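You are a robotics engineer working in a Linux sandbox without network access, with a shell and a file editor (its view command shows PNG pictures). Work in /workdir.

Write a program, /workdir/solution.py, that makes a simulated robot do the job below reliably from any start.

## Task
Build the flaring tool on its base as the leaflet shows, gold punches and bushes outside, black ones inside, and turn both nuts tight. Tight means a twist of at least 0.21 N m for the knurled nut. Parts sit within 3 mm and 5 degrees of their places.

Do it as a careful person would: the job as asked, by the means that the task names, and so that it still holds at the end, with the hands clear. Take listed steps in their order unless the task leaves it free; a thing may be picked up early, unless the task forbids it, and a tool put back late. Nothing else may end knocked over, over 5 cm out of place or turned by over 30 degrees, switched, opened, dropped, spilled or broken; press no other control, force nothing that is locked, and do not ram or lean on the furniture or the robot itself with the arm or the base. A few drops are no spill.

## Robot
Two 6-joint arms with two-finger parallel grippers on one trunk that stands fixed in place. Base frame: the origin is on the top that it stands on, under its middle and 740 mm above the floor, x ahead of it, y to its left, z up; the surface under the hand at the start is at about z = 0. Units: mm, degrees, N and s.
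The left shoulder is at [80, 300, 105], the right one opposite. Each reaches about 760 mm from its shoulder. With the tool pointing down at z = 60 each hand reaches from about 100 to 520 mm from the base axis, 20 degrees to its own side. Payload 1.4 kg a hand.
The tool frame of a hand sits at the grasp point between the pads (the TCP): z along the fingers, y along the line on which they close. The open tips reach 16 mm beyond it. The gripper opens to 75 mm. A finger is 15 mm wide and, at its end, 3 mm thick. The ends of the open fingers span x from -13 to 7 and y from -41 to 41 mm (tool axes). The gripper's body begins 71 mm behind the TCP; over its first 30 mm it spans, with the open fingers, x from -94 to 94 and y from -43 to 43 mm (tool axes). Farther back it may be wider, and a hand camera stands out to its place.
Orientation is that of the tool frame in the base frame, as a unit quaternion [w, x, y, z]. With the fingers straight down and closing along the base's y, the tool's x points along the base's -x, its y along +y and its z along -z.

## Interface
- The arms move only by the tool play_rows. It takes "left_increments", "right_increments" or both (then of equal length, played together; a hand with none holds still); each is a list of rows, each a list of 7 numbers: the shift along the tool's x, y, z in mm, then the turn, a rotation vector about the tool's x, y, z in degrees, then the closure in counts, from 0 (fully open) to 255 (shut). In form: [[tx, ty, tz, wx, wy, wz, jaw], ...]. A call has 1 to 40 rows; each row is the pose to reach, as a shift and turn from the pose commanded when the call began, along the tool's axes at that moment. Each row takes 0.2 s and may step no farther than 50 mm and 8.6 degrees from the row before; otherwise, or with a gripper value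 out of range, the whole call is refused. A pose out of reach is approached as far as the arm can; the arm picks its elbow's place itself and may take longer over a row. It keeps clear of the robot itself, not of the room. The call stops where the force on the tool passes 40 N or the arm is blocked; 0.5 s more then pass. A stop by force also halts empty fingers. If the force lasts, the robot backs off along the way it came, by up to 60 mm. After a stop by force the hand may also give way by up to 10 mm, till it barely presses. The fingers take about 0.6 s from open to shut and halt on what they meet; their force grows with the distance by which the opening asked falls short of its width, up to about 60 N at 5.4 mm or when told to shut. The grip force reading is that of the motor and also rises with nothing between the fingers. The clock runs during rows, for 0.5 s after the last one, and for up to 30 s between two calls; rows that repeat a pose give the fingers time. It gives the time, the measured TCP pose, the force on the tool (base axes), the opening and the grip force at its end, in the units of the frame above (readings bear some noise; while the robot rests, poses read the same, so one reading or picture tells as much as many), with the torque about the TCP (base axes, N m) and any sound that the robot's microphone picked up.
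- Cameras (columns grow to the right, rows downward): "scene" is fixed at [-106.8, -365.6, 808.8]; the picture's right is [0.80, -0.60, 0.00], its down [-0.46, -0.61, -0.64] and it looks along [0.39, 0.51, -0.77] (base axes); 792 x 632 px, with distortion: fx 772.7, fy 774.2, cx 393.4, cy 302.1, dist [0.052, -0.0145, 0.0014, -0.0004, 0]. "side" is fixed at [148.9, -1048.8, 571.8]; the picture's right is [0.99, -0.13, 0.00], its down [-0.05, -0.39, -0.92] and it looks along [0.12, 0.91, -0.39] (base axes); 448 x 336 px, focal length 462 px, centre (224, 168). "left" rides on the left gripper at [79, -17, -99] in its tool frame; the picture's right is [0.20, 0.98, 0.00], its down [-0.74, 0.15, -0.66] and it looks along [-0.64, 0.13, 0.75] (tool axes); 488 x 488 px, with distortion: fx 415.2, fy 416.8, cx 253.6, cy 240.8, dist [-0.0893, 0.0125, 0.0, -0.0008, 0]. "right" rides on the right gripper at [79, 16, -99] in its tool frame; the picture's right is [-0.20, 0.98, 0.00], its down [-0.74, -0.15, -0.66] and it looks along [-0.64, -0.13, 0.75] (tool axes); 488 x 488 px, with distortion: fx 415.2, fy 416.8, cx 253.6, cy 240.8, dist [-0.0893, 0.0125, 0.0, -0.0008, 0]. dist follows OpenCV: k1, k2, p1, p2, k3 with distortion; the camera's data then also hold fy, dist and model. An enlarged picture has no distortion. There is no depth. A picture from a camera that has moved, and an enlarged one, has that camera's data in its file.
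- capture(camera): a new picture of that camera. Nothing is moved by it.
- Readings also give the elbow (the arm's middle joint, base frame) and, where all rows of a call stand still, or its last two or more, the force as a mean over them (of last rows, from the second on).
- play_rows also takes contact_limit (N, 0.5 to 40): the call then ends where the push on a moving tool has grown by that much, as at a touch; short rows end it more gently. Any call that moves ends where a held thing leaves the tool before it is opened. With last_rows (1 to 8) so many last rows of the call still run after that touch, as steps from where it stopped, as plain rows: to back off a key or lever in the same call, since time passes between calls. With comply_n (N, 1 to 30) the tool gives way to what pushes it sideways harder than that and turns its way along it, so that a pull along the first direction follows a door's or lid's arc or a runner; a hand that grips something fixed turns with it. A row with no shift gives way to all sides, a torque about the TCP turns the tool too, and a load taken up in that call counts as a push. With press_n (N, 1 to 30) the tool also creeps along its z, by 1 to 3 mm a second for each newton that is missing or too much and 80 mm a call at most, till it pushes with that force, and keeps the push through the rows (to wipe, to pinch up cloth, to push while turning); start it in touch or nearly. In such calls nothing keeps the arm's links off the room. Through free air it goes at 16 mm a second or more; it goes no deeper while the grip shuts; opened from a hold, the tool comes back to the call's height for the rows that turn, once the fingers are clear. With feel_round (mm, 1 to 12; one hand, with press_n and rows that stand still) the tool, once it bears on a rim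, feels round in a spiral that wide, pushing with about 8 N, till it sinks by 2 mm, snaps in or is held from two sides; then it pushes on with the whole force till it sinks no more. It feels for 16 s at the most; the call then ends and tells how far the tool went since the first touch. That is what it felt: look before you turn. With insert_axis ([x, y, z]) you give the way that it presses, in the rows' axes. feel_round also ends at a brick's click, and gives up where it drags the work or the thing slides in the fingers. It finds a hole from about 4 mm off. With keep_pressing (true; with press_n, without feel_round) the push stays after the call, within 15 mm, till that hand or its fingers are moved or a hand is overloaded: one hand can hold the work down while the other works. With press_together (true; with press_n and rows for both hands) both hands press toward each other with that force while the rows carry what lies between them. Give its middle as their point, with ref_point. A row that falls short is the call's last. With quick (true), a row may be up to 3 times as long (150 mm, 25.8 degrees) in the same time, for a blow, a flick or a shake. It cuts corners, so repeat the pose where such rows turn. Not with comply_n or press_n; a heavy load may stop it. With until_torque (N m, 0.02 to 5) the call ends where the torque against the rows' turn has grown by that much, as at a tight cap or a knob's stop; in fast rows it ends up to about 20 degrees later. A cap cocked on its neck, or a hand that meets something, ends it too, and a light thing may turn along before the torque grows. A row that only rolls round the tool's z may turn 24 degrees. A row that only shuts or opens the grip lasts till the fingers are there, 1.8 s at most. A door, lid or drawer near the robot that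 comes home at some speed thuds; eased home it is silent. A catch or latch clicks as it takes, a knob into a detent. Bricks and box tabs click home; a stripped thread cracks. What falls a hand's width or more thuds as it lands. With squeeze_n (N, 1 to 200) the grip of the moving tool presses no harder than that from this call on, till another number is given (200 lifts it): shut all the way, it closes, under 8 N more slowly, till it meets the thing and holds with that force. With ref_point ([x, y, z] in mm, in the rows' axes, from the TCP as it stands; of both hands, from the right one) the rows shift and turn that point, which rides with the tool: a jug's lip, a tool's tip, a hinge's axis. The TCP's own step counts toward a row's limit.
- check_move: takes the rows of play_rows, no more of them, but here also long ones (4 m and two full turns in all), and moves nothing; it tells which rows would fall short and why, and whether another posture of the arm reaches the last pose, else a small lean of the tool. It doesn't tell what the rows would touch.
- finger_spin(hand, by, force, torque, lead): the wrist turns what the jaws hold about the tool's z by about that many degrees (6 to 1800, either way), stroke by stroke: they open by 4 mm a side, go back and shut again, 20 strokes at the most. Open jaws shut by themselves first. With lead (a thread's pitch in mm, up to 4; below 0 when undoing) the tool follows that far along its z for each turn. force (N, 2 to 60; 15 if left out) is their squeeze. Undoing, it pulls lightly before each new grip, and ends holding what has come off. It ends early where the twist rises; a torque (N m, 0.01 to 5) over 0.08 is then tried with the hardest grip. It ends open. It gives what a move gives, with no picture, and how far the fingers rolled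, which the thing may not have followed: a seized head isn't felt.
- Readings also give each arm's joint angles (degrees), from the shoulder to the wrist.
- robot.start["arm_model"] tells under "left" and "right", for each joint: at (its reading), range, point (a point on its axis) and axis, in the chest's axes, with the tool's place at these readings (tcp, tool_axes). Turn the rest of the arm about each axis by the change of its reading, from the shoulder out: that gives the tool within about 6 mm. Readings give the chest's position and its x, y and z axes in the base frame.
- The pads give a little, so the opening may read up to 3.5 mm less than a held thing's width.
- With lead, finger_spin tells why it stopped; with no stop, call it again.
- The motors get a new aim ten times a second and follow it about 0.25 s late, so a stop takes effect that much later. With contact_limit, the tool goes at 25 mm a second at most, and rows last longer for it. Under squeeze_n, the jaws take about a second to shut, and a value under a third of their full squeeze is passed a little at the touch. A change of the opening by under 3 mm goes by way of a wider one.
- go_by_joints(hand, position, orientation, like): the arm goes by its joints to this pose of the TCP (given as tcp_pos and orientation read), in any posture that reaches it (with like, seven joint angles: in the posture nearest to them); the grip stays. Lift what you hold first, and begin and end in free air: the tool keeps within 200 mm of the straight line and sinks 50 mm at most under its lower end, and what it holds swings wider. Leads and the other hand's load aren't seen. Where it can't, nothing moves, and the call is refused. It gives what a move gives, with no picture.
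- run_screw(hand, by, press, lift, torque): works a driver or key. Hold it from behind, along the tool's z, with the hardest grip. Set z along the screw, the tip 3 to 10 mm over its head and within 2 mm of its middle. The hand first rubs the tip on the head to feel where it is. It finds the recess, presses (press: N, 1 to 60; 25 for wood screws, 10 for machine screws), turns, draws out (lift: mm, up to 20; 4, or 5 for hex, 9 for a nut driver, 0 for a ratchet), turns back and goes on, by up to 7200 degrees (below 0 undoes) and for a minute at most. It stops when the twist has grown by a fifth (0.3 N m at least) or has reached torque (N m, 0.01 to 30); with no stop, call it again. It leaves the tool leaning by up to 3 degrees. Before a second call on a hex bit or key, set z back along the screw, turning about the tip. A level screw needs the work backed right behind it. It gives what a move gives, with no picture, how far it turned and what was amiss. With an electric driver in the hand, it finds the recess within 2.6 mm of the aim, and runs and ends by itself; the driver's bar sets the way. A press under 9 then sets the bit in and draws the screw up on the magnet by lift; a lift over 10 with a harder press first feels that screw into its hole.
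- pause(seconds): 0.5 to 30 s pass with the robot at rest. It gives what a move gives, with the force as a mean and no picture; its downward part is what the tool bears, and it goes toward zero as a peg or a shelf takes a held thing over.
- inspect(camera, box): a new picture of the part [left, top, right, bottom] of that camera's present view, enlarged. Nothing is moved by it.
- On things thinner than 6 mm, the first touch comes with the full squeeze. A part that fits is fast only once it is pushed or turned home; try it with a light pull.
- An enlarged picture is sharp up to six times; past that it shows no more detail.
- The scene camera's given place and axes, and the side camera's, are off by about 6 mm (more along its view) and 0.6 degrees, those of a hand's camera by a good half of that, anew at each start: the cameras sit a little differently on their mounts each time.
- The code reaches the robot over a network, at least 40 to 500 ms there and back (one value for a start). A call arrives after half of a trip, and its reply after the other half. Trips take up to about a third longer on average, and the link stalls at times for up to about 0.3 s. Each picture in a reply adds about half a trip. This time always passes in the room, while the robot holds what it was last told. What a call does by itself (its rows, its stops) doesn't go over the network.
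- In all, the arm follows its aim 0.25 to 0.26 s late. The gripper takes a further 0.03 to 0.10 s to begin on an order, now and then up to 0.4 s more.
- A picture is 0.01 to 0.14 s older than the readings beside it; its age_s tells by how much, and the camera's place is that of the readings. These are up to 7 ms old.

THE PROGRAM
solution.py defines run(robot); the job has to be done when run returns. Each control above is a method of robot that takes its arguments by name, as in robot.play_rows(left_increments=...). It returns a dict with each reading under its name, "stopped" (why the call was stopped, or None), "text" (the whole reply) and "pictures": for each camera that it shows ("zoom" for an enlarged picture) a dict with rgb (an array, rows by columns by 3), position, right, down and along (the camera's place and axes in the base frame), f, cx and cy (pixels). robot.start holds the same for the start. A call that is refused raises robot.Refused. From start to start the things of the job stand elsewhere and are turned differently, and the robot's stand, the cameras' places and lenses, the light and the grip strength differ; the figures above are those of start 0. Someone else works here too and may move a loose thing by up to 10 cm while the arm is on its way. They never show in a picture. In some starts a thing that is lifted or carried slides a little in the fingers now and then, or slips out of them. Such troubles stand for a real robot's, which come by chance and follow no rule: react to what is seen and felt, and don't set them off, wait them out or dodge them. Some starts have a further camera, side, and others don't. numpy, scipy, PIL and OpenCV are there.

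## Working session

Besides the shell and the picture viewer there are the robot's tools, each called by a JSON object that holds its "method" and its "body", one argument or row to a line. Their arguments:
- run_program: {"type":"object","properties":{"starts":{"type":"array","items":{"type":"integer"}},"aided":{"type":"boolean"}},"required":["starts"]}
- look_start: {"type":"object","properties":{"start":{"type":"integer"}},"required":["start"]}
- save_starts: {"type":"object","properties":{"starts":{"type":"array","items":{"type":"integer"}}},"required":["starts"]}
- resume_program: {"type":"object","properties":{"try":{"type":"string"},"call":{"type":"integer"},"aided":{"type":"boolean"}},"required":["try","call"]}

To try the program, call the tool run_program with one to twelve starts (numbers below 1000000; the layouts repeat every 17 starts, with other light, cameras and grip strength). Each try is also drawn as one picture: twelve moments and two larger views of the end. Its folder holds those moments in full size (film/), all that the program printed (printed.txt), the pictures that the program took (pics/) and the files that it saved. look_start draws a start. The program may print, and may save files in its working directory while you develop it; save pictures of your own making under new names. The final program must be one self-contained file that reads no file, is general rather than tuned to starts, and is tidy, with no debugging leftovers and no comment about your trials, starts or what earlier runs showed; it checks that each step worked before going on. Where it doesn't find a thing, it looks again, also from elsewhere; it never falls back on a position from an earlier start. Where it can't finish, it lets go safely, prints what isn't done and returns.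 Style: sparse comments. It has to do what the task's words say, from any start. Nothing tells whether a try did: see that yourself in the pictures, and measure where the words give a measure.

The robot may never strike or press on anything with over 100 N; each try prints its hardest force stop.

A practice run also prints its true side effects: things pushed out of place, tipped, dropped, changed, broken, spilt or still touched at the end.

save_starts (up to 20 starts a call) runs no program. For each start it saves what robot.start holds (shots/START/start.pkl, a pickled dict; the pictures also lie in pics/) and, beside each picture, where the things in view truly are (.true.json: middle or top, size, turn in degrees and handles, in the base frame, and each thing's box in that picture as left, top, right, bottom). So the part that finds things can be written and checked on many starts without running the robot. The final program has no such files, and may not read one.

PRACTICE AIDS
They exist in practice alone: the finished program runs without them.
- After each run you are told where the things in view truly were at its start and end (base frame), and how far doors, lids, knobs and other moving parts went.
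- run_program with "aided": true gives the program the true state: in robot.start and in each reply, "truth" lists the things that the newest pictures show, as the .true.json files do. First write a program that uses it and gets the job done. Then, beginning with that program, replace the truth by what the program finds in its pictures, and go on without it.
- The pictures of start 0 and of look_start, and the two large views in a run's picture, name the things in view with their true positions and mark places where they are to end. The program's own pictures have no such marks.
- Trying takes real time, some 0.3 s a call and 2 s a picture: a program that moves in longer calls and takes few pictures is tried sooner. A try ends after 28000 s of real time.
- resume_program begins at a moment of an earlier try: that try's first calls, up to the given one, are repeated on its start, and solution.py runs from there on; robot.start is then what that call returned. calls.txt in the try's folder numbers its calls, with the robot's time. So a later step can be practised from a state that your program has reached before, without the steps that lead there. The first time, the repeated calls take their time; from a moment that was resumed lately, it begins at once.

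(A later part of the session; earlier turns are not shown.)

```bash
cd /workdir; cat src/a_geo.py src/b_shapes.py
```

```text
import itertools

import cv2
import numpy as np
from numpy.linalg import inv, norm
from scipy.spatial.transform import Rotation


# ---------------------------------------------------------------- geometry (mm, degrees)

def shift(x=0.0, y=0.0, z=0.0):
    x, y, z = np.broadcast_arrays(x, y, z)
    T = np.tile(np.eye(4), x.shape + (1, 1))
    T[..., 0, 3], T[..., 1, 3], T[..., 2, 3] = x, y, z
    return T


def turn(axis, angle):
    a = np.radians(angle)
    i, j = (axis + 1) % 3, (axis + 2) % 3
    T = np.tile(np.eye(4), np.shape(a) + (1, 1))
    T[..., i, i] = T[..., j, j] = np.cos(a)
    T[..., j, i], T[..., i, j] = np.sin(a), -np.sin(a)
    return T


def frame(R, p):
    T = np.eye(4)
    T[:3, :3], T[:3, 3] = R, p
    return T


def flat(x, y, z, yaw):
    return shift(x, y, z) @ turn(2, yaw)


def from_twist(v):
    return frame(Rotation.from_rotvec(v[3:], degrees=True).as_matrix(), v[:3])


def twist(T):
    return np.concatenate([T[..., :3, 3], Rotation.from_matrix(T[..., :3, :3]).as_rotvec(degrees=True)], -1)


def apply(T, P):
    return np.asarray(P, float) @ np.swapaxes(T[..., :3, :3], -1, -2) + (
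        T[..., None, :3, 3] if T.ndim > 2 else T[:3, 3])


def unit(v):
    return v / np.maximum(norm(v, axis=-1, keepdims=True), 1e-12)


def heading(v):
    return np.degrees(np.arctan2(v[..., 1], v[..., 0]))


def angle(a, b):
    return np.degrees(np.arccos(np.clip((unit(a) * unit(b)).sum(-1), -1, 1)))


def wrap(a, period=360):
    return (a + period / 2) % period - period / 2


def grid(*axes):
    return np.array(list(itertools.product(*axes)), float).T


def along(a, b):
    """A frame midway between two points whose z runs from the first to the second."""
    z = unit(b - a)
    x = unit(np.cross(z, np.eye(3)[np.argmin(abs(z))]))
    return frame(np.stack([x, np.cross(z, x), z], 1), (a + b) / 2)


UP = np.array([0.0, 0.0, 1.0])
DOWN = turn(1, 180)


class Solid:
    """A box, or a cylinder about its z axis."""

    def __init__(self, T, half, rounded=False):
        self.T, self.half, self.rounded = T, np.array(half, float), rounded
        self.extent = abs(T[:3, :3]) @ self.half

    def moved(self, T):
        return Solid(T @ self.T, self.half, self.rounded)

    def local(self, P):
        return (P - self.T[:3, 3]) @ self.T[:3, :3]

    def distance(self, P):
        L = self.local(P)
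        d = abs(L) - self.half
        if self.rounded:
            d = np.stack([np.hypot(L[..., 0], L[..., 1]) - self.half[0], d[..., 2]], -1)
        return norm(np.maximum(d, 0), axis=-1) + np.minimum(d.max(-1), 0)

    def blocks(self, P, eye, shrink=0.0):
        o = self.local(P)
        d = self.local(eye) - o
        d = np.where(abs(d) < 1e-9, 1e-9, d)
        half = self.half - shrink
        a, b = (-half - o) / d, (half - o) / d
        near, far = np.minimum(a, b).max(-1), np.maximum(a, b).min(-1)
        if self.rounded:
            dd = (d[..., :2] ** 2).sum(-1)
            mid = -(o[..., :2] * d[..., :2]).sum(-1) / dd
            w = np.sqrt(np.maximum(mid ** 2 - ((o[..., :2] ** 2).sum(-1) - half[0] ** 2) / dd, 0))
            near, far = np.maximum(near, mid - w), np.minimum(far, mid + w)
        return np.maximum(near, 0) < np.minimum(far, 1)

    def corners(self):
        if self.rounded:
            a, z = grid(np.arange(16) * np.pi / 8, (-1, 1))
            return apply(self.T, np.stack([np.cos(a), np.sin(a), z], 1) * self.half)
        return apply(self.T, grid((-1, 1), (-1, 1), (-1, 1)).T * self.half)


def box(lo, hi):
    lo, hi = np.array(lo, float), np.array(hi, float)
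    return Solid(shift(*(lo + hi) / 2), (hi - lo) / 2)


def rod(a, b, r):
    a, b = np.array(a, float), np.array(b, float)
    return Solid(along(a, b), (r, r, norm(b - a) / 2), True)


def clearance(P, radii, solids, cap=12.0):
    """Least gap between each set of spheres P[i] and the solids or the table."""
    gap = np.minimum((P[..., 2] - radii).min(-1), cap)
    reach = radii.max() + cap
    lo, hi = P.min(1) - reach, P.max(1) + reach
    for s in solids:
        c = s.T[:3, 3]
        rows = np.flatnonzero(((c + s.extent > lo) & (c - s.extent < hi)).all(1) & (gap > -1))
        if len(rows):
            i, j = np.nonzero(P[rows, :, 2] < c[2] + s.extent[2] + radii + cap)
            np.minimum.at(gap, rows[i], s.distance(P[rows[i], j]) - radii[j])
    return gap
from a_geo import *


# ---------------------------------------------------------------- the parts

class Shape:
    """Boxes, turned bodies (x, y, profile of radius and height), holes (x, y, z, radius, chamfer), printed lines."""

    def __init__(self, name, colour, boxes=(), turned=(), holes=(), lines=(), pitch=0.25):
        self.name, self.colour, self.pitch, self.holes = name, colour, pitch, holes
        self.solids = [box(lo, hi) for lo, hi in boxes]
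        self.barrels = []
        edges = []
        for lo, hi in boxes:
            for k, si, sj in itertools.product(range(3), (0, 1), (0, 1)):
                i, j = (k + 1) % 3, (k + 2) % 3
                t = np.arange(lo[k] + 1, hi[k] - 1, pitch)
                P = np.zeros((len(t), 3))
                P[:, k], P[:, i], P[:, j] = t, (lo, hi)[si][i], (lo, hi)[sj][j]
                e = np.eye(3)
                edges.append(np.stack(np.broadcast_arrays(P, e[k], e[i] * (2 * si - 1), e[j] * (2 * sj - 1)), 1))
        for x, y, profile in turned:
            p = np.array(profile, float)
            d = unit(np.diff(p, axis=0))
            for k in range(1, len(p) - 1):
                if d[k - 1, 0] * d[k, 1] > d[k - 1, 1] * d[k, 0]:
                    edges.append(self.circle(x, y, *p[k], (d[k - 1, 1], -d[k - 1, 0]), (d[k, 1], -d[k, 0])))
                else:
                    edges.append(self.circle(x, y, *p[k], *[(1, 0)] * 2))
            for k in range(1, len(p) - 2):
                (r, z0), (r1, z1) = p[k], p[k + 1]
                if r == r1 and z1 - z0 > 2:
                    self.barrels.append((x, y, r, z0, z1))
                    self.solids.append(rod((x, y, p[k - 1, 1]), (x, y, p[k + 2, 1]), r))
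        for x, y, z, r, chamfer in holes:
            edges.append(self.circle(x, y, r + chamfer, z, (0, 1), (0, 1)))
            if chamfer:
                edges.append(self.circle(x, y, r, z - chamfer, (-0.6, 0.8), (-0.6, 0.8)))
        for a, b in np.array(lines, float):
            P = np.linspace(a, b, int(norm(b - a) / pitch))
            edges.append(np.stack(np.broadcast_arrays(P, unit(b - a), UP, UP), 1))
        self.edges = np.concatenate(edges)
        self.hull = np.concatenate([s.corners() for s in self.solids])
        self.lo, self.hi = self.hull.min(0), self.hull.max(0)
        self.round, self.width = not boxes, 2 * self.hi[1]

    def circle(self, x, y, r, z, *normals):
        a = np.arange(0, 2 * np.pi, self.pitch / r)
        e = np.stack([np.cos(a), np.sin(a), 0 * a], 1)
        return np.stack([e * r + (x, y, z), np.cross(UP, e)] + [e * u + UP * v for u, v in normals], 1)

    def outline(self, eye, spacing):
        """Points and tangents of the edges that face an eye."""
        E = self.edges[::max(1, round(spacing / self.pitch))]
        sight = unit(eye - E[:, 0])
        E = E[((E[:, 2:] * sight[:, None]).sum(-1) > 0.03).any(1)]
        P, tangent = [E[:, 0]], [E[:, 1]]
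        for x, y, r, z0, z1 in self.barrels:
            far, z = np.hypot(eye[0] - x, eye[1] - y), np.arange(z0 + 0.5, z1 - 0.3, spacing)
            for a in np.arctan2(eye[1] - y, eye[0] - x) + np.arccos(min(r / far, 1)) * np.array([-1, 1]):
                P.append(np.stack(np.broadcast_arrays(x + r * np.cos(a), y + r * np.sin(a), z), 1))
                tangent.append(np.tile(UP, (len(z), 1)))
        return np.concatenate(P), np.concatenate(tangent)


def pin(name, colour, side, grip, bore=(), shank=0):
    """A turned part; side lists radius and height from the bottom up, grip is where the jaws take it."""
    top = side[-1][1]
    shape = Shape(name, colour, turned=[(0, 0, [(0, 0)] + side + [(0, top)])], holes=[(0, 0, top, *bore)] if bore else [])
    shape.grip, shape.shank = grip, shank
    shape.spheres = np.c_[shape.hull[::2] * (0.95, 0.95, 1), np.full(len(shape.hull) // 2, 1.5)]
    return shape


def plate(name, colour, size, holes, turned=()):
    x, y, z = size
    shape = Shape(name, colour, [((-x / 2, -y / 2, 0), (x / 2, y / 2, z))], turned,
                  [(s * u, 0, z, r, 0.9) for u, r in holes for s in (-1, 1)], pitch=0.5)
    shape.grip = z / 2
    shape.spheres = grid(np.linspace(3 - x / 2, x / 2 - 3, int(x / 10)), np.linspace(3 - y / 2, y / 2 - 3, 5),
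                         [4.5], [5]).T
    return shape


POST, PIN, OUTER, INNER, POST_TOP = 80, 50, 33, 11, 117
BASE = plate("base", "black", (200, 90, 22), [(PIN, 5.15)],
             [(s * POST, 0, [(0, 22), (7, 22), (7, 97), (5, 98.8), (5, 114.5), (4, POST_TOP), (0, POST_TOP)])
              for s in (-1, 1)])
DIE_PLATE = plate("die plate", "steel", (120, 40, 14), [(PIN, 5.15), (OUTER, 5.15), (INNER, 5.15)])
PUNCH_PLATE = plate("punch plate", "red", (196, 44, 14), [(POST, 7.3), (OUTER, 4.15), (INNER, 4.15)])
BACKING_PLATE = plate("backing plate", "steel", (196, 44, 8), [(POST, 7.3)])
DOWEL = pin("dowel", "steel", [(3.85, 0), (5, 1.15), (5, 38.85), (3.85, 40)], 32, shank=16)
COLLAR = pin("collar", "gold", [(14, 0), (14, 9.5), (13.5, 10)], 5.5, (7.25, 0.9))
SPRING = pin("spring", "blue", [(12.5, 0), (12.5, 2.2), (12, 2.2), (12, 35.8), (12.5, 35.8), (12.5, 38)], 27, (7.5, 0))
NUT = pin("nut", "black", [(10.4, 0), (10.4, 5), (15.6, 5), (15.6, 16)], 10.5, (5.2, 0.9))
BUSH = {c: pin(c + " bush", c, [(4.2, 0), (5, 0.8), (5, 13), (7, 13), (7, 22.2), (6.2, 23)], 18.5, (1.3, 0), 13)
        for c in ("gold", "black")}
PUNCH = {c: pin(c + " punch", c, [(0.5, 0), (1.5, 1.9), (1.5, 12.3), (2.6, 12.3), (4, 13.5), (4, 30), (6, 30),
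                                  (6, 39.2), (5.2, 40)], 35, shank=30) for c in ("gold", "black")}
PLATES = [DIE_PLATE, PUNCH_PLATE, BACKING_PLATE]
PINS = [DOWEL, COLLAR, SPRING, NUT, *BUSH.values(), *PUNCH.values()]
BOARD = Shape("board", "wood", [((-104, -104, 0), (104, 104, 35))], pitch=0.5,
              holes=[(-26, y, 35, 4.2, 0.9) for y in (-78, -26, 26, 78)] + [(26, y, 35, 5.2, 0.9) for y in (-78, 78)])
BOARD_STOCK = ([(BUSH["gold" if y > 0 else "black"], -78, y, 22) for y in (-78, -26, 26, 78)]
               + [(shape, x, s * y, 35) for shape, x, y in ((COLLAR, 26, 26), (SPRING, 78, 26), (NUT, 78, 78))
                  for s in (-1, 1)])
RACK = Shape("rack", "wood", [((-118, -105, 0), (118, 105, 11))] + [((-118, y - 6, 11), (118, y + 6, 22)) for y in (-25, 25)],
             pitch=0.5)
LEAFLET = Shape("leaflet", "paper", [((0, -209, -2), (298, 209, 0))], pitch=1.0,
                lines=[((8, y, 0), (268, y, 0)) for y in (-199, -100, 0, 100, 199)]
                + [((x, -199, 0), (x, 199, 0)) for x in (8, 95, 182, 268)])
LEAFLET_SLANT = turn(1, -60.5)


class Thing:
    def __init__(self, shape, T, on=None):
        self.shape, self.T, self.on = shape, T, on

    @property
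    def centre(self):
        return apply(self.T, (self.shape.lo + self.shape.hi) / 2)

    def solids(self):
        return [s.moved(self.T) for s in self.shape.solids]


def solids_of(things):
    return [s for t in things for s in t.solids()]
```

```bash
cd /workdir; cat src/c_vision.py src/d_arm.py
```

```text
from b_shapes import *


# ---------------------------------------------------------------- pictures and model fitting

def camera_pose(picture):
    u, _, vt = np.linalg.svd(np.array([picture["right"], picture["down"], picture["along"]], float).T)
    return frame(u @ vt, picture["position"])


class View:
    def __init__(self, picture, T=None):
        self.T = camera_pose(picture) if T is None else T
        self.f = np.array([picture["f"], picture.get("fy", picture["f"])])
        self.c = np.array([picture["cx"], picture["cy"]])
        self.dist, self.arm = picture.get("dist"), None
        self.rgb = np.asarray(picture["rgb"], np.uint8)
        self.size = np.array(self.rgb.shape[1::-1])
        self.tone = cv2.GaussianBlur(16 * np.sqrt(self.rgb.astype(np.float32) + 8), (0, 0), 0.7)
        self.mask = np.zeros(self.rgb.shape[:2], np.uint8)

    @property
    def eye(self):
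        return self.T[:3, 3]

    def lens(self, x):
        if self.dist is not None:
            k1, k2, p1, p2, k3 = self.dist
            a, b = x[..., 0], x[..., 1]
            r = a * a + b * b
            k = 1 + np.minimum(r, 1.5) * (k1 + np.minimum(r, 1.5) * (k2 + r * k3))
            x = np.stack([a * k + 2 * p1 * a * b + p2 * (r + 2 * a * a),
                          b * k + 2 * p2 * a * b + p1 * (r + 2 * b * b)], -1)
        return x * self.f + self.c

    def project(self, P):
        X = (P - self.eye) @ self.T[:3, :3]
        return self.lens(np.clip(X[..., :2] / np.maximum(X[..., 2:], 1), -6, 6))

    def ray(self, uv):
        x = (uv - self.c) / self.f
        for _ in range(6):
            x = x - (self.lens(x) - uv) / self.f
        return unit(np.concatenate([x, np.ones_like(x[..., :1])], -1) @ self.T[:3, :3].T)

    def ground(self, uv, z=0.0):
        d = self.ray(uv)
        return self.eye + d * (z - self.eye[2]) / np.minimum(d[..., 2:], -0.02)

    def scale(self, point):
        return self.f[0] / norm(point - self.eye)

    def shows(self, uv, border=3):
        ok = ((uv > border) & (uv < self.size - 1 - border)).all(-1)
        ok[ok] = self.mask[uv[ok, 1].astype(int), uv[ok, 0].astype(int)] == 0
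        return ok

    def paint(self, hulls, canvas=None):
        """The silhouette of convex bodies, each given by its corners."""
        canvas = np.zeros_like(self.mask) if canvas is None else canvas
        for H in hulls:
            H = H[(H - self.eye) @ self.T[:3, 2] > 8]
            if len(H) > 2:
                cv2.fillConvexPoly(canvas, cv2.convexHull(np.int32(self.project(H) * 4)), 1, shift=2)
        return canvas

    def cover(self, things):
        return self.paint([s.corners() for s in solids_of(things)])

    def profiles(self, uv, n, reach):
        s = np.arange(-reach - 1, reach + 1.01, 0.5)
        total = 0
        for side in (-1.5, 0, 1.5):
            at = np.float32(uv[:, None] + s[:, None] * n[:, None] + side * (n[:, None, ::-1] * (1, -1)))
            total = total + cv2.remap(self.tone, at[..., 0], at[..., 1], cv2.INTER_LINEAR,
                                      borderMode=cv2.BORDER_REPLICATE) / 3
        return s[1:-1], np.sqrt(((total[:, 2:] - total[:, :-2]) ** 2).mean(2))

    def edge_peaks(self, uv, n, reach):
        s, g = self.profiles(uv, n, np.ceil(reach) + 1)
        left, mid, right = g[:, :-2], g[:, 1:-1], g[:, 2:]
        peak = (mid >= left) & (mid > right) & (mid > 2)
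        offset = s[1:-1] + 0.25 * (left - right) / np.minimum(left - 2 * mid + right, -1e-6)
        return np.where(peak, offset, 0), np.where(peak, mid / (mid + 6), 0)


def hidden(P, eye, solids, shrink=0.0):
    out = np.zeros(len(P), bool)
    if len(P):
        sight = unit(P - eye)
        axis = unit(sight.mean(0))
        cone = angle(sight, axis).max()
        for s in solids:
            to = s.T[:3, 3] - eye
            if angle(to, axis) < cone + 90 * norm(s.half) / norm(to):
                out |= s.blocks(P, eye, shrink)
    return out


def visible_edges(view, things, others=(), pixels=4.0):
    spacing = pixels / view.scale(things[0].centre)
    P, tangent = [], []
    for t in things:
        p, d = t.shape.outline(apply(inv(t.T), view.eye), spacing)
        P.append(apply(t.T, p))
        tangent.append(d @ t.T[:3, :3].T)
    P, tangent = np.concatenate(P), np.concatenate(tangent)
    ok = view.shows(view.project(P))
    P, tangent = P[ok], tangent[ok]
    ok = ~hidden(P + unit(view.eye - P) * 1.2, view.eye, solids_of(things) + list(others), 0.3)
    P, tangent = P[ok], tangent[ok]
    uv = view.project(P)
    return P, uv, unit(view.project(P + 0.05 * tangent) - uv)[:, ::-1] * (-1, 1)


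def balance(n):
    """Each edge's direction bin, and a weight that keeps long straight edges from outvoting the rest."""
    bins = np.round(heading(n) / 22.5).astype(int) % 8
    weight = (np.bincount(bins, minlength=8)[bins] + 4.0) ** -0.7
    return bins, weight / weight.sum()


def best_shifts(view, uv, n, reach, count):
    """The shifts of the picture, within reach, that lay most of these edges on edges."""
    if not hasattr(view, "fields"):
        tone = cv2.GaussianBlur(view.tone, (0, 0), 1.2)
        gx, gy = cv2.Sobel(tone, -1, 1, 0) / 8, cv2.Sobel(tone, -1, 0, 1) / 8
        xx, xy, yy = (gx * gx).mean(2), (gx * gy).mean(2), (gy * gy).mean(2)
        view.fields = [np.where(view.mask, 0.1, (xx * c * c + 2 * xy * c * s + yy * s * s) ** 2 / (xx + yy + 6) ** 2)
                       .astype(np.float32)
                       for c, s in zip(np.cos(np.arange(8) * np.pi / 8), np.sin(np.arange(8) * np.pi / 8))]
    votes = np.zeros((2 * reach + 1,) * 2, np.float32)
    bins, weight = balance(n)
    for k in np.unique(bins):
        field, total = np.pad(view.fields[k], reach, constant_values=0.1), 0 * votes
        for u, v in np.round(uv[bins == k]).astype(int):
            total += field[v:v + 2 * reach + 1, u:u + 2 * reach + 1]
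        votes += total * weight[bins == k][0]
    v, u = np.nonzero(votes >= cv2.dilate(votes, np.ones((7, 7))))
    return [(votes[v[k], u[k]], np.array([u[k], v[k]]) - reach) for k in np.argsort(-votes[v, u])[:count]]


class Fit:
    """Lays the edges of a rigid group of things on the edges in a view.

    spread is the prior spread (or covariance) of a shift and a turn along the given axes; reach is how
    far (mm) the edges may be off. With search (mm), the best few shifts of some tries are each followed up.
    """

    def __init__(self, view, things, spread, others=(), axes=np.eye(3), reach=2.5, search=0.0, tries=(np.zeros(6),),
                 keep=3):
        self.view, self.things, self.others, self.pivot = view, things, others, frame(axes, things[0].centre)
        C = np.diag(np.square(spread, dtype=float)) if np.ndim(spread) == 1 else spread
        starts = self.coarse(search, tries, C[:3, :3], keep) if search else []
        results = [self.refine(x, inv(C), reach) for x in starts or [np.zeros(6)]]
        self.score, self.support, self.x, self.info, self.uv, self.like = max(
            results, key=lambda r: r[0] - 0.003 * r[2] @ inv(C) @ r[2])
        self.move, self.count, self.covariance = self.moved(self.x), len(self.like), inv(self.info + inv(C))
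        self.T = self.move @ things[0].T

    def moved(self, x):
        return self.pivot @ from_twist(x) @ inv(self.pivot)

    def edges(self, x, pixels):
        D = self.moved(x)
        return visible_edges(self.view, [Thing(t.shape, D @ t.T) for t in self.things], self.others, pixels)

    def coarse(self, search, tries, C, keep):
        view, found, starts = self.view, [], []
        for x in tries:
            P, uv, n = self.edges(x, 5)
            if len(P) > 5:
                centre = P.mean(0)
                J = (view.project(centre + self.pivot[:3, :3].T) - view.project(centre)).T
                gain = C @ J.T @ inv(J @ C @ J.T + 0.01 * np.eye(2))
                found += [(votes, x + np.r_[gain @ d, 0, 0, 0])
                          for votes, d in best_shifts(view, uv, n, int(search * view.scale(centre)) + 1, keep)]
        found.sort(key=lambda f: -f[0])
        for votes, x in found:
            if len(starts) < keep and votes > 0.6 * found[0][0] and all(norm(x - s) > 2 for s in starts):
                starts.append(x)
        return starts

    def refine(self, x, prior, reach):
        view, F = self.view, self.pivot
        scale = view.scale(F[:3, 3])
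        for shrink in (1, 0.6, 0.35, 0.15, 0):
            P, uv, n = self.edges(x, 4)
            if not len(P):
                return 0.0, 0.0, x, np.zeros((6, 6)), uv, np.zeros(0)
            width = max(reach * shrink * scale, 1.3, 0.2 * scale)
            offset, strength = view.edge_peaks(uv, n, width)
            P = apply(inv(F @ from_twist(x)), P)
            at = [(view.project(apply(F @ from_twist(x + d), P)) * n).sum(1) for d in np.eye(7, 6, -1) * 0.01]
            J, first = (np.array(at[1:]) - at[0]).T / 0.01, x
            for _ in range(4):
                error = offset - (J @ (x - first))[:, None]
                like = strength * np.exp(-2 * (error / width) ** 2)
                pick = np.arange(len(P)), like.argmax(1)
                weight = like[pick] / (4 + width ** 2 / 2)
                info = (J.T * weight) @ J
                x = x + np.linalg.solve(info + prior, J.T @ (weight * error[pick]) - prior @ x)
        weight = balance(n)[1]
        return weight @ like[pick], weight @ (like[pick] > 0.15), x, info, uv, like[pick]


def spins(axis, most, step=1.5):
    return [np.r_[0, 0, 0, a * unit(axis)] for a in np.linspace(-most, most, 1 + 2 * int(most / step))]
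from c_vision import *


# ---------------------------------------------------------------- the arms

JOINT_LO, JOINT_HI = np.array([-100, -70, 18, -86, -80, -116]), np.array([100, 110, 165, 86.5, 80, 116])
SHOULDER, UPPER_ARM, FOREARM, CRANK, WRIST, TOOL = 20.1, 263.7, 252.1, 13.73, 73.4, (44.0, 0.0, 166.3)
TIP, FULL_OPEN = 16.0, 75.0
TIPS = np.array([0, 0, TIP])
# Sections of a finger: z, least x, thickness.
FINGER = np.array([(16, -5, 2.8), (6, -14.5, 4.8), (-10, -29, 7.6), (-25, -43, 14), (-42, -63, 21),
                   (-51, -93, 26), (-62, -93, 26)])
FINGER_FRONT = 5.5


def finger_spheres():
    rows = []
    for z in (15.6, 12, 6, 0, -8, -16, -25, -34, -42, -51, -60):
        back, thick = (np.interp(-z, -FINGER[:, 0], FINGER[:, k]) for k in (1, 2))
        margin = 0.4 + (15.6 - z) * 0.05
        for x in np.linspace(back, FINGER_FRONT, int((FINGER_FRONT - back) / (4 + margin * 2)) + 2):
            rows += [(x, y, z, margin) for y in np.linspace(margin * 0.8, thick, 2 + int(thick / 13))]
    return np.array(rows)


def body_spheres(side):
    rows = [(x, y, -73, 14) for x in np.linspace(-83, -3, 8) for y in np.linspace(-34, 34, 7)]
    rows += [(-44, 0, z, 36) for z in (-105, -130)] + [(-44, y, -166, 42) for y in (-15, 15)]
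    rows += [(87, -18 * side, -107, 21)] + [(x, -0.2 * x * side, -120, 14) for x in (0, 20, 40, 60, 75)]
    return np.array(rows, float)


FINGER_SPHERES = finger_spheres()
LINK_SPHERES = {1: [(0, 0, z, 52) for z in (60, 130, 200, 264)],
                2: [(-60, 0, z, 50) for z in (30, 90, 150, 200, 245)] + [(0, 0, 0, 52)],
                3: [(0, 0, 30, 42), (-45, 0, 73, 42), (45, 0, 73, 42)]}


class Trouble(Exception):
    """A step that did not work and may be tried again."""


def chain(q):
    """The frames of the links and of the tool, seen from the arm's own base."""
    q = np.moveaxis(np.asarray(q, float), -1, 0)
    crank = np.radians(CRANK)
    L = [turn(2, q[0]) @ shift(x=SHOULDER)]
    L.append(L[0] @ turn(1, q[1]))
    L.append(L[1] @ shift(z=UPPER_ARM) @ turn(1, q[2]))
    L.append(L[2] @ shift(-FOREARM * np.sin(crank), 0, FOREARM * np.cos(crank)) @ turn(1, q[3]))
    L.append(L[3] @ shift(z=WRIST) @ turn(0, q[4]))
    return L + [L[4] @ turn(2, q[5]) @ shift(*TOOL)]


def unchain(T):
    W = T[..., :3, 3] - T[..., :3, :3] @ TOOL
    yaw = heading(W)
    R = turn(2, -yaw) @ T
    pitch = np.arctan2(R[..., 0, 2], R[..., 2, 2]) % (2 * np.pi)
    r = np.hypot(W[..., 0], W[..., 1]) - SHOULDER - WRIST * np.sin(pitch)
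    z = W[..., 2] - WRIST * np.cos(pitch)
    bent = np.arccos(np.clip((r * r + z * z - UPPER_ARM ** 2 - FOREARM ** 2) / (2 * UPPER_ARM * FOREARM), -1, 1))
    q1 = np.degrees(np.arctan2(r, z) - np.arctan2(FOREARM * np.sin(bent), UPPER_ARM + FOREARM * np.cos(bent)))
    q2 = np.degrees(bent) + CRANK
    return np.stack([yaw, q1, q2, np.degrees(pitch) - q1 - q2, -np.degrees(np.arcsin(R[..., 1, 2].clip(-1, 1))),
                     np.degrees(np.arctan2(R[..., 1, 0], R[..., 1, 1]))], -1)


def jaw_counts(width):
    return int(round(255 * (1 - np.clip(width / FULL_OPEN, 0, 1))))


class Arm:
    """Joint angles and poses are true ones, but for aim and read, which are as the motors count them.

    errors: six joint offsets, four sags, shift and turn of the camera, tilt and shift of the base.
    """

    def __init__(self, robot, name):
        self.robot, self.name, self.side = robot, name, 1 if name == "left" else -1
        self.axis = np.array([60.0, 300.0 * self.side, 105.0])
        self.jaw, self.held, self.grasp, self.load = 0, None, None, None
        self.take(robot.start)
        self.lose_track()
        picture = robot.start["pictures"][name]
        self.lens = np.array([picture["f"], picture["cx"], picture["cy"], len(picture["rgb"])])
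        self.given_mount = inv(shift(*self.axis) @ chain(self.read)[-1]) @ camera_pose(picture)
        self.errors = np.zeros(21)
        self.body = body_spheres(self.side)
        self.rest = np.array([45.0 * self.side, -33, 120, 70, 0, 0])

    def take(self, reply):
        self.reply = reply
        R = Rotation.from_quat(np.roll(reply[self.name + "_orientation"], -1)).as_matrix()
        self.read = unchain(frame(R, reply[self.name + "_tcp_pos"] - self.axis))

    @property
    def width(self):
        return self.reply[self.name + "_width"]

    @property
    def mount(self):
        about_tips = shift(z=TIP) @ from_twist(np.r_[0, 0, 0, self.errors[13:16]]) @ shift(z=-TIP)
        return about_tips @ shift(*self.errors[10:13]) @ self.given_mount

    @property
    def stand(self):
        return from_twist(np.r_[self.axis + self.errors[18:], self.errors[16:18], 0])

    @property
    def q(self):
        return self.read + self.bend(self.read)

    @property
    def pose(self):
        return self.links(self.q)[-1]

    def links(self, q):
        stand = self.stand
        return [stand @ T for T in chain(q)]

    def solve(self, T):
        return unchain(inv(self.stand) @ T)

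    def slack(self, q):
        """Degrees left to the nearest joint limit."""
        q = q - self.errors[:6] - np.r_[0, self.errors[6:10], 0] * (0, 8, 4, 0, 0, 0)
        return np.minimum(q - JOINT_LO, JOINT_HI - q).min(-1)

    def gravity(self, q):
        L = chain(q)
        at = [T[..., :3, 3] for T in L]
        masses = [(1.4, (at[1] + at[2]) / 2), (1.0, (at[2] + at[3]) / 2), (0.8, (at[3] + at[4]) / 2),
                  (0.8, at[4] + 70 * L[5][..., :3, 2])]
        return np.stack([sum(m * (np.cross(p - at[j], -0.00981 * UP) * L[j][..., :3, int(j < 4)]).sum(-1)
                             for m, p in masses[j - 1:]) for j in range(1, 5)], -1)

    def bend(self, q):
        """True less read joint angles: an offset and a sag under the arm's weight."""
        out = np.zeros(np.shape(q)) + self.errors[:6]
        out[..., 1:5] += self.errors[6:10] * self.gravity(q)
        return out

    def as_read(self, q):
        return q - self.bend(q - self.bend(q))

    def hand_spheres(self, width):
        half = FINGER_SPHERES + (0, width / 2, 0, 0)
        return np.concatenate([half, half * (1, -1, 1, 1), self.body])

    def hand_hulls(self, T):
        hulls = [apply(T, grid((-94, 8), (-46, 46), (-68, -85)).T)]
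        for sign, (a, b) in itertools.product((-1, 1), zip(FINGER, FINGER[1:])):
            hulls.append(apply(T, [(x, sign * (self.width / 2 + y), z) for z, back, thick in (a, b)
                                   for x in (back, FINGER_FRONT) for y in (0, thick)]))
        return hulls

    def hand_solids(self, T):
        parts = [box((-94, -46, -85), (8, 46, -62))]
        for sign, (a, b) in itertools.product((-1, 1), zip(FINGER, FINGER[1:])):
            near, far = sorted((sign * self.width / 2, sign * (self.width / 2 + b[2])))
            parts.append(box((b[1], near, b[0]), (FINGER_FRONT, far, a[0])))
        return [s.moved(T) for s in parts]

    def solids(self, margin=0.0):
        L = self.links(self.q)
        at = [T[:3, 3] for T in L]
        knee = apply(L[2], (-60, 0, 0))
        parts = [rod(self.axis * (1, 1, 0), self.axis + 40 * UP, 58), rod(at[1], apply(L[1], (0, 0, 310)), 52),
                 rod(knee - 40 * L[2][:3, 2], at[3] + 35 * L[2][:3, 2], 52),
                 box((-88, -45, -35), (88, 45, 110)).moved(L[3]),
                 box((-96, -66, -170), (10, 66, -20)).moved(L[5]), box((-45, -50, -25), (9, 50, 17)).moved(L[5]),
                 box((0, -34, -130), (104, 34, -90)).moved(L[5])]
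        return [Solid(s.T, s.half + margin, s.rounded) for s in parts]

    def gaps(self, q, solids, width, load=None):
        """Clearance of the arm, with what it holds, at each row of joint angles."""
        L = self.links(q)
        S = self.hand_spheres(width) if load is None else np.concatenate([self.hand_spheres(width), load])
        P = [apply(L[5], S[:, :3])] + [apply(L[k], np.array(v)[:, :3]) for k, v in LINK_SPHERES.items()]
        radii = np.concatenate([S[:, 3]] + [np.array(v)[:, 3] for v in LINK_SPHERES.values()])
        gap = clearance(np.concatenate(P, 1), radii, solids)
        folded = q[:, 2] > 110
        own = apply(inv(L[1][folded]) @ L[5][folded], S[:, :3])
        own[..., 2] -= own[..., 2].clip(-60, UPPER_ARM)
        gap[folded] = np.minimum(gap[folded], (norm(own, axis=2) - S[:, 3]).min(1) - 54)
        return gap

    def play(self, aims, **options):
        """Sends rows; returns why the arm stopped, if it did."""
        for first in range(0, len(aims), 40):
            part = np.array(aims[first:first + 40])
            rows = twist(inv(chain(self.aim)[-1]) @ chain(part)[-1]).round(3).tolist()
            self.take(self.robot.play_rows(**{self.name + "_increments": [r + [self.jaw] for r in rows]}, **options))
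            stopped = self.reply["stopped"] or ("out of reach" in self.reply["text"] and "out of reach")
            if stopped:
                self.aim = self.stopped_at(np.concatenate([[self.aim], part]), stopped)
                return stopped
            self.aim = part[-1]
        return None

    def stopped_at(self, aims, why):
        """A stop at a touch leaves the command on the rows' line; any other leaves it near the reading."""
        q = np.concatenate([np.linspace(a, b, 12) for a, b in zip(aims, aims[1:])])
        miss = norm(apply(chain(q)[-1], TIPS[None])[:, 0] - apply(chain(self.read)[-1], TIPS), axis=1)
        if "contact" in why and miss.min() < 6:
            self.doubt[:3, :3] += 0.5 * np.eye(3)
            return q[miss.argmin()]
        self.lose_track()
        return self.aim

    def lose_track(self):
        self.aim, self.doubt = self.read, np.diag([9.0] * 3 + [0.6] * 3)
        self.doubt_at = chain(self.aim)[-1][:3, 3]

    def resync(self):
        """After a free move: weighs the reading against the pose that is believed to be commanded."""
        A, R = chain(self.aim)[-1], chain(self.read)[-1]
        lever = np.eye(6)
        lever[:3, 3:] = np.radians(np.cross(np.eye(3), A[:3, 3] - self.doubt_at)).T
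        about = shift(*A[:3, 3])
        miss = twist(inv(about) @ R @ inv(A) @ about)
        doubt = lever @ self.doubt @ lever.T + np.diag([0.01 + 20 * (norm(miss[:3]) > 8)] * 3 + [0.0005] * 3)
        gain = doubt @ inv(doubt + np.diag([3.0] * 3 + [0.25] * 3))
        self.aim = unchain(about @ from_twist(gain @ miss) @ inv(about) @ A)
        self.doubt, self.doubt_at = doubt - gain @ doubt, A[:3, 3]

    def follow(self, path, step=44.0, hold=1, **options):
        """Goes through waypoints in joint space, easing in and out."""
        path = np.concatenate([[self.aim], self.as_read(np.array(path))])

        def between(t):
            return np.stack([np.interp(t, np.arange(len(path)), q) for q in path.T], -1)

        at = np.linspace(0, len(path) - 1, 1 + max(60, 3 * len(path)))
        T = chain(between(at))[-1]
        d = twist(inv(T[:-1]) @ T[1:])
        rows = np.r_[0, np.cumsum(np.maximum(norm(d[:, :3], axis=1) / step, norm(d[:, 3:], axis=1) / 7.6) + 1e-9)]
        n = int(rows[-1] + 0.95) + 1
        pace = np.minimum(1, 0.55 * np.minimum(np.arange(1, n + 1), np.arange(n, 0, -1)))
        aims = between(np.interp(np.cumsum(pace) / pace.sum() * rows[-1], rows, at))
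        return self.play(list(aims) + [aims[-1]] * hold, **options)

    def line(self, T, start=None):
        start = self.pose if start is None else start
        d = twist(inv(start) @ T)
        n = int(max(norm(d[:3]) / 10, norm(d[3:]) / 4)) + 1
        return self.solve(np.array([start @ from_twist(d * (k + 1) / n) for k in range(n)]))

    def slide(self, T, step=12.0, **options):
        return self.follow(self.line(T), step, 0, **options)

    def settle(self, T, within=0.5, tries=6):
        """Nudges the fingertips to a pose; the joints stick, so each nudge adds what is still missing."""
        goal = self.as_read(self.solve(T))
        nudge = np.zeros(6)
        for _ in range(tries):
            miss = norm((apply(self.pose, TIPS) - apply(T, TIPS)) * (1, 1, 0.6))
            if miss < within:
                break
            if miss > 8 or abs(goal + nudge - self.aim).max() > 3:
                self.slide(T, 5)
            else:
                nudge = np.clip(nudge + 0.6 * (goal - self.read), -0.8, 0.8)
                self.play([goal + nudge] * 2)

    def set_jaws(self, width, **options):
        self.jaw = jaw_counts(width)
        return self.play([self.aim], **options)

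    def look(self, box=None):
        if box is None:
            picture = self.robot.capture(camera=self.name)["pictures"][self.name]
        else:
            picture = self.robot.inspect(camera=self.name, box=[int(v) for v in box])["pictures"]["zoom"]
        return self.view_of(picture)

    def look_at(self, thing, margin=12.0):
        """A picture that is enlarged as far as the thing allows."""
        camera = self.pose @ self.mount
        P = apply(inv(camera) @ thing.T, thing.shape.hull)
        uv = P[:, :2] / np.maximum(P[:, 2:], 20) * self.lens[0] + self.lens[1:3]
        side = max(np.ptp(uv, axis=0).max() + 2 * margin * self.lens[0] / norm(P.mean(0)), 170)
        if side > 0.75 * self.lens[3]:
            return self.look()
        corner = np.clip((uv.min(0) + uv.max(0) - side) / 2, 0, self.lens[3] - side)
        return self.look(np.r_[corner, corner + side])

    def view_of(self, picture):
        self.read = unchain(shift(*-self.axis) @ camera_pose(picture) @ inv(self.given_mount))
        view = View(picture)
        view.arm, view.read = self, self.read
        self.repose(view)
        view.mask = cv2.dilate(view.paint(self.hand_hulls(view.tool)), np.ones((3, 3)),
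                               iterations=int(1 + view.f[0] / 200))
        return view

    def repose(self, view):
        view.tool = self.links(view.read + self.bend(view.read))[-1]
        view.T = view.tool @ self.mount
```

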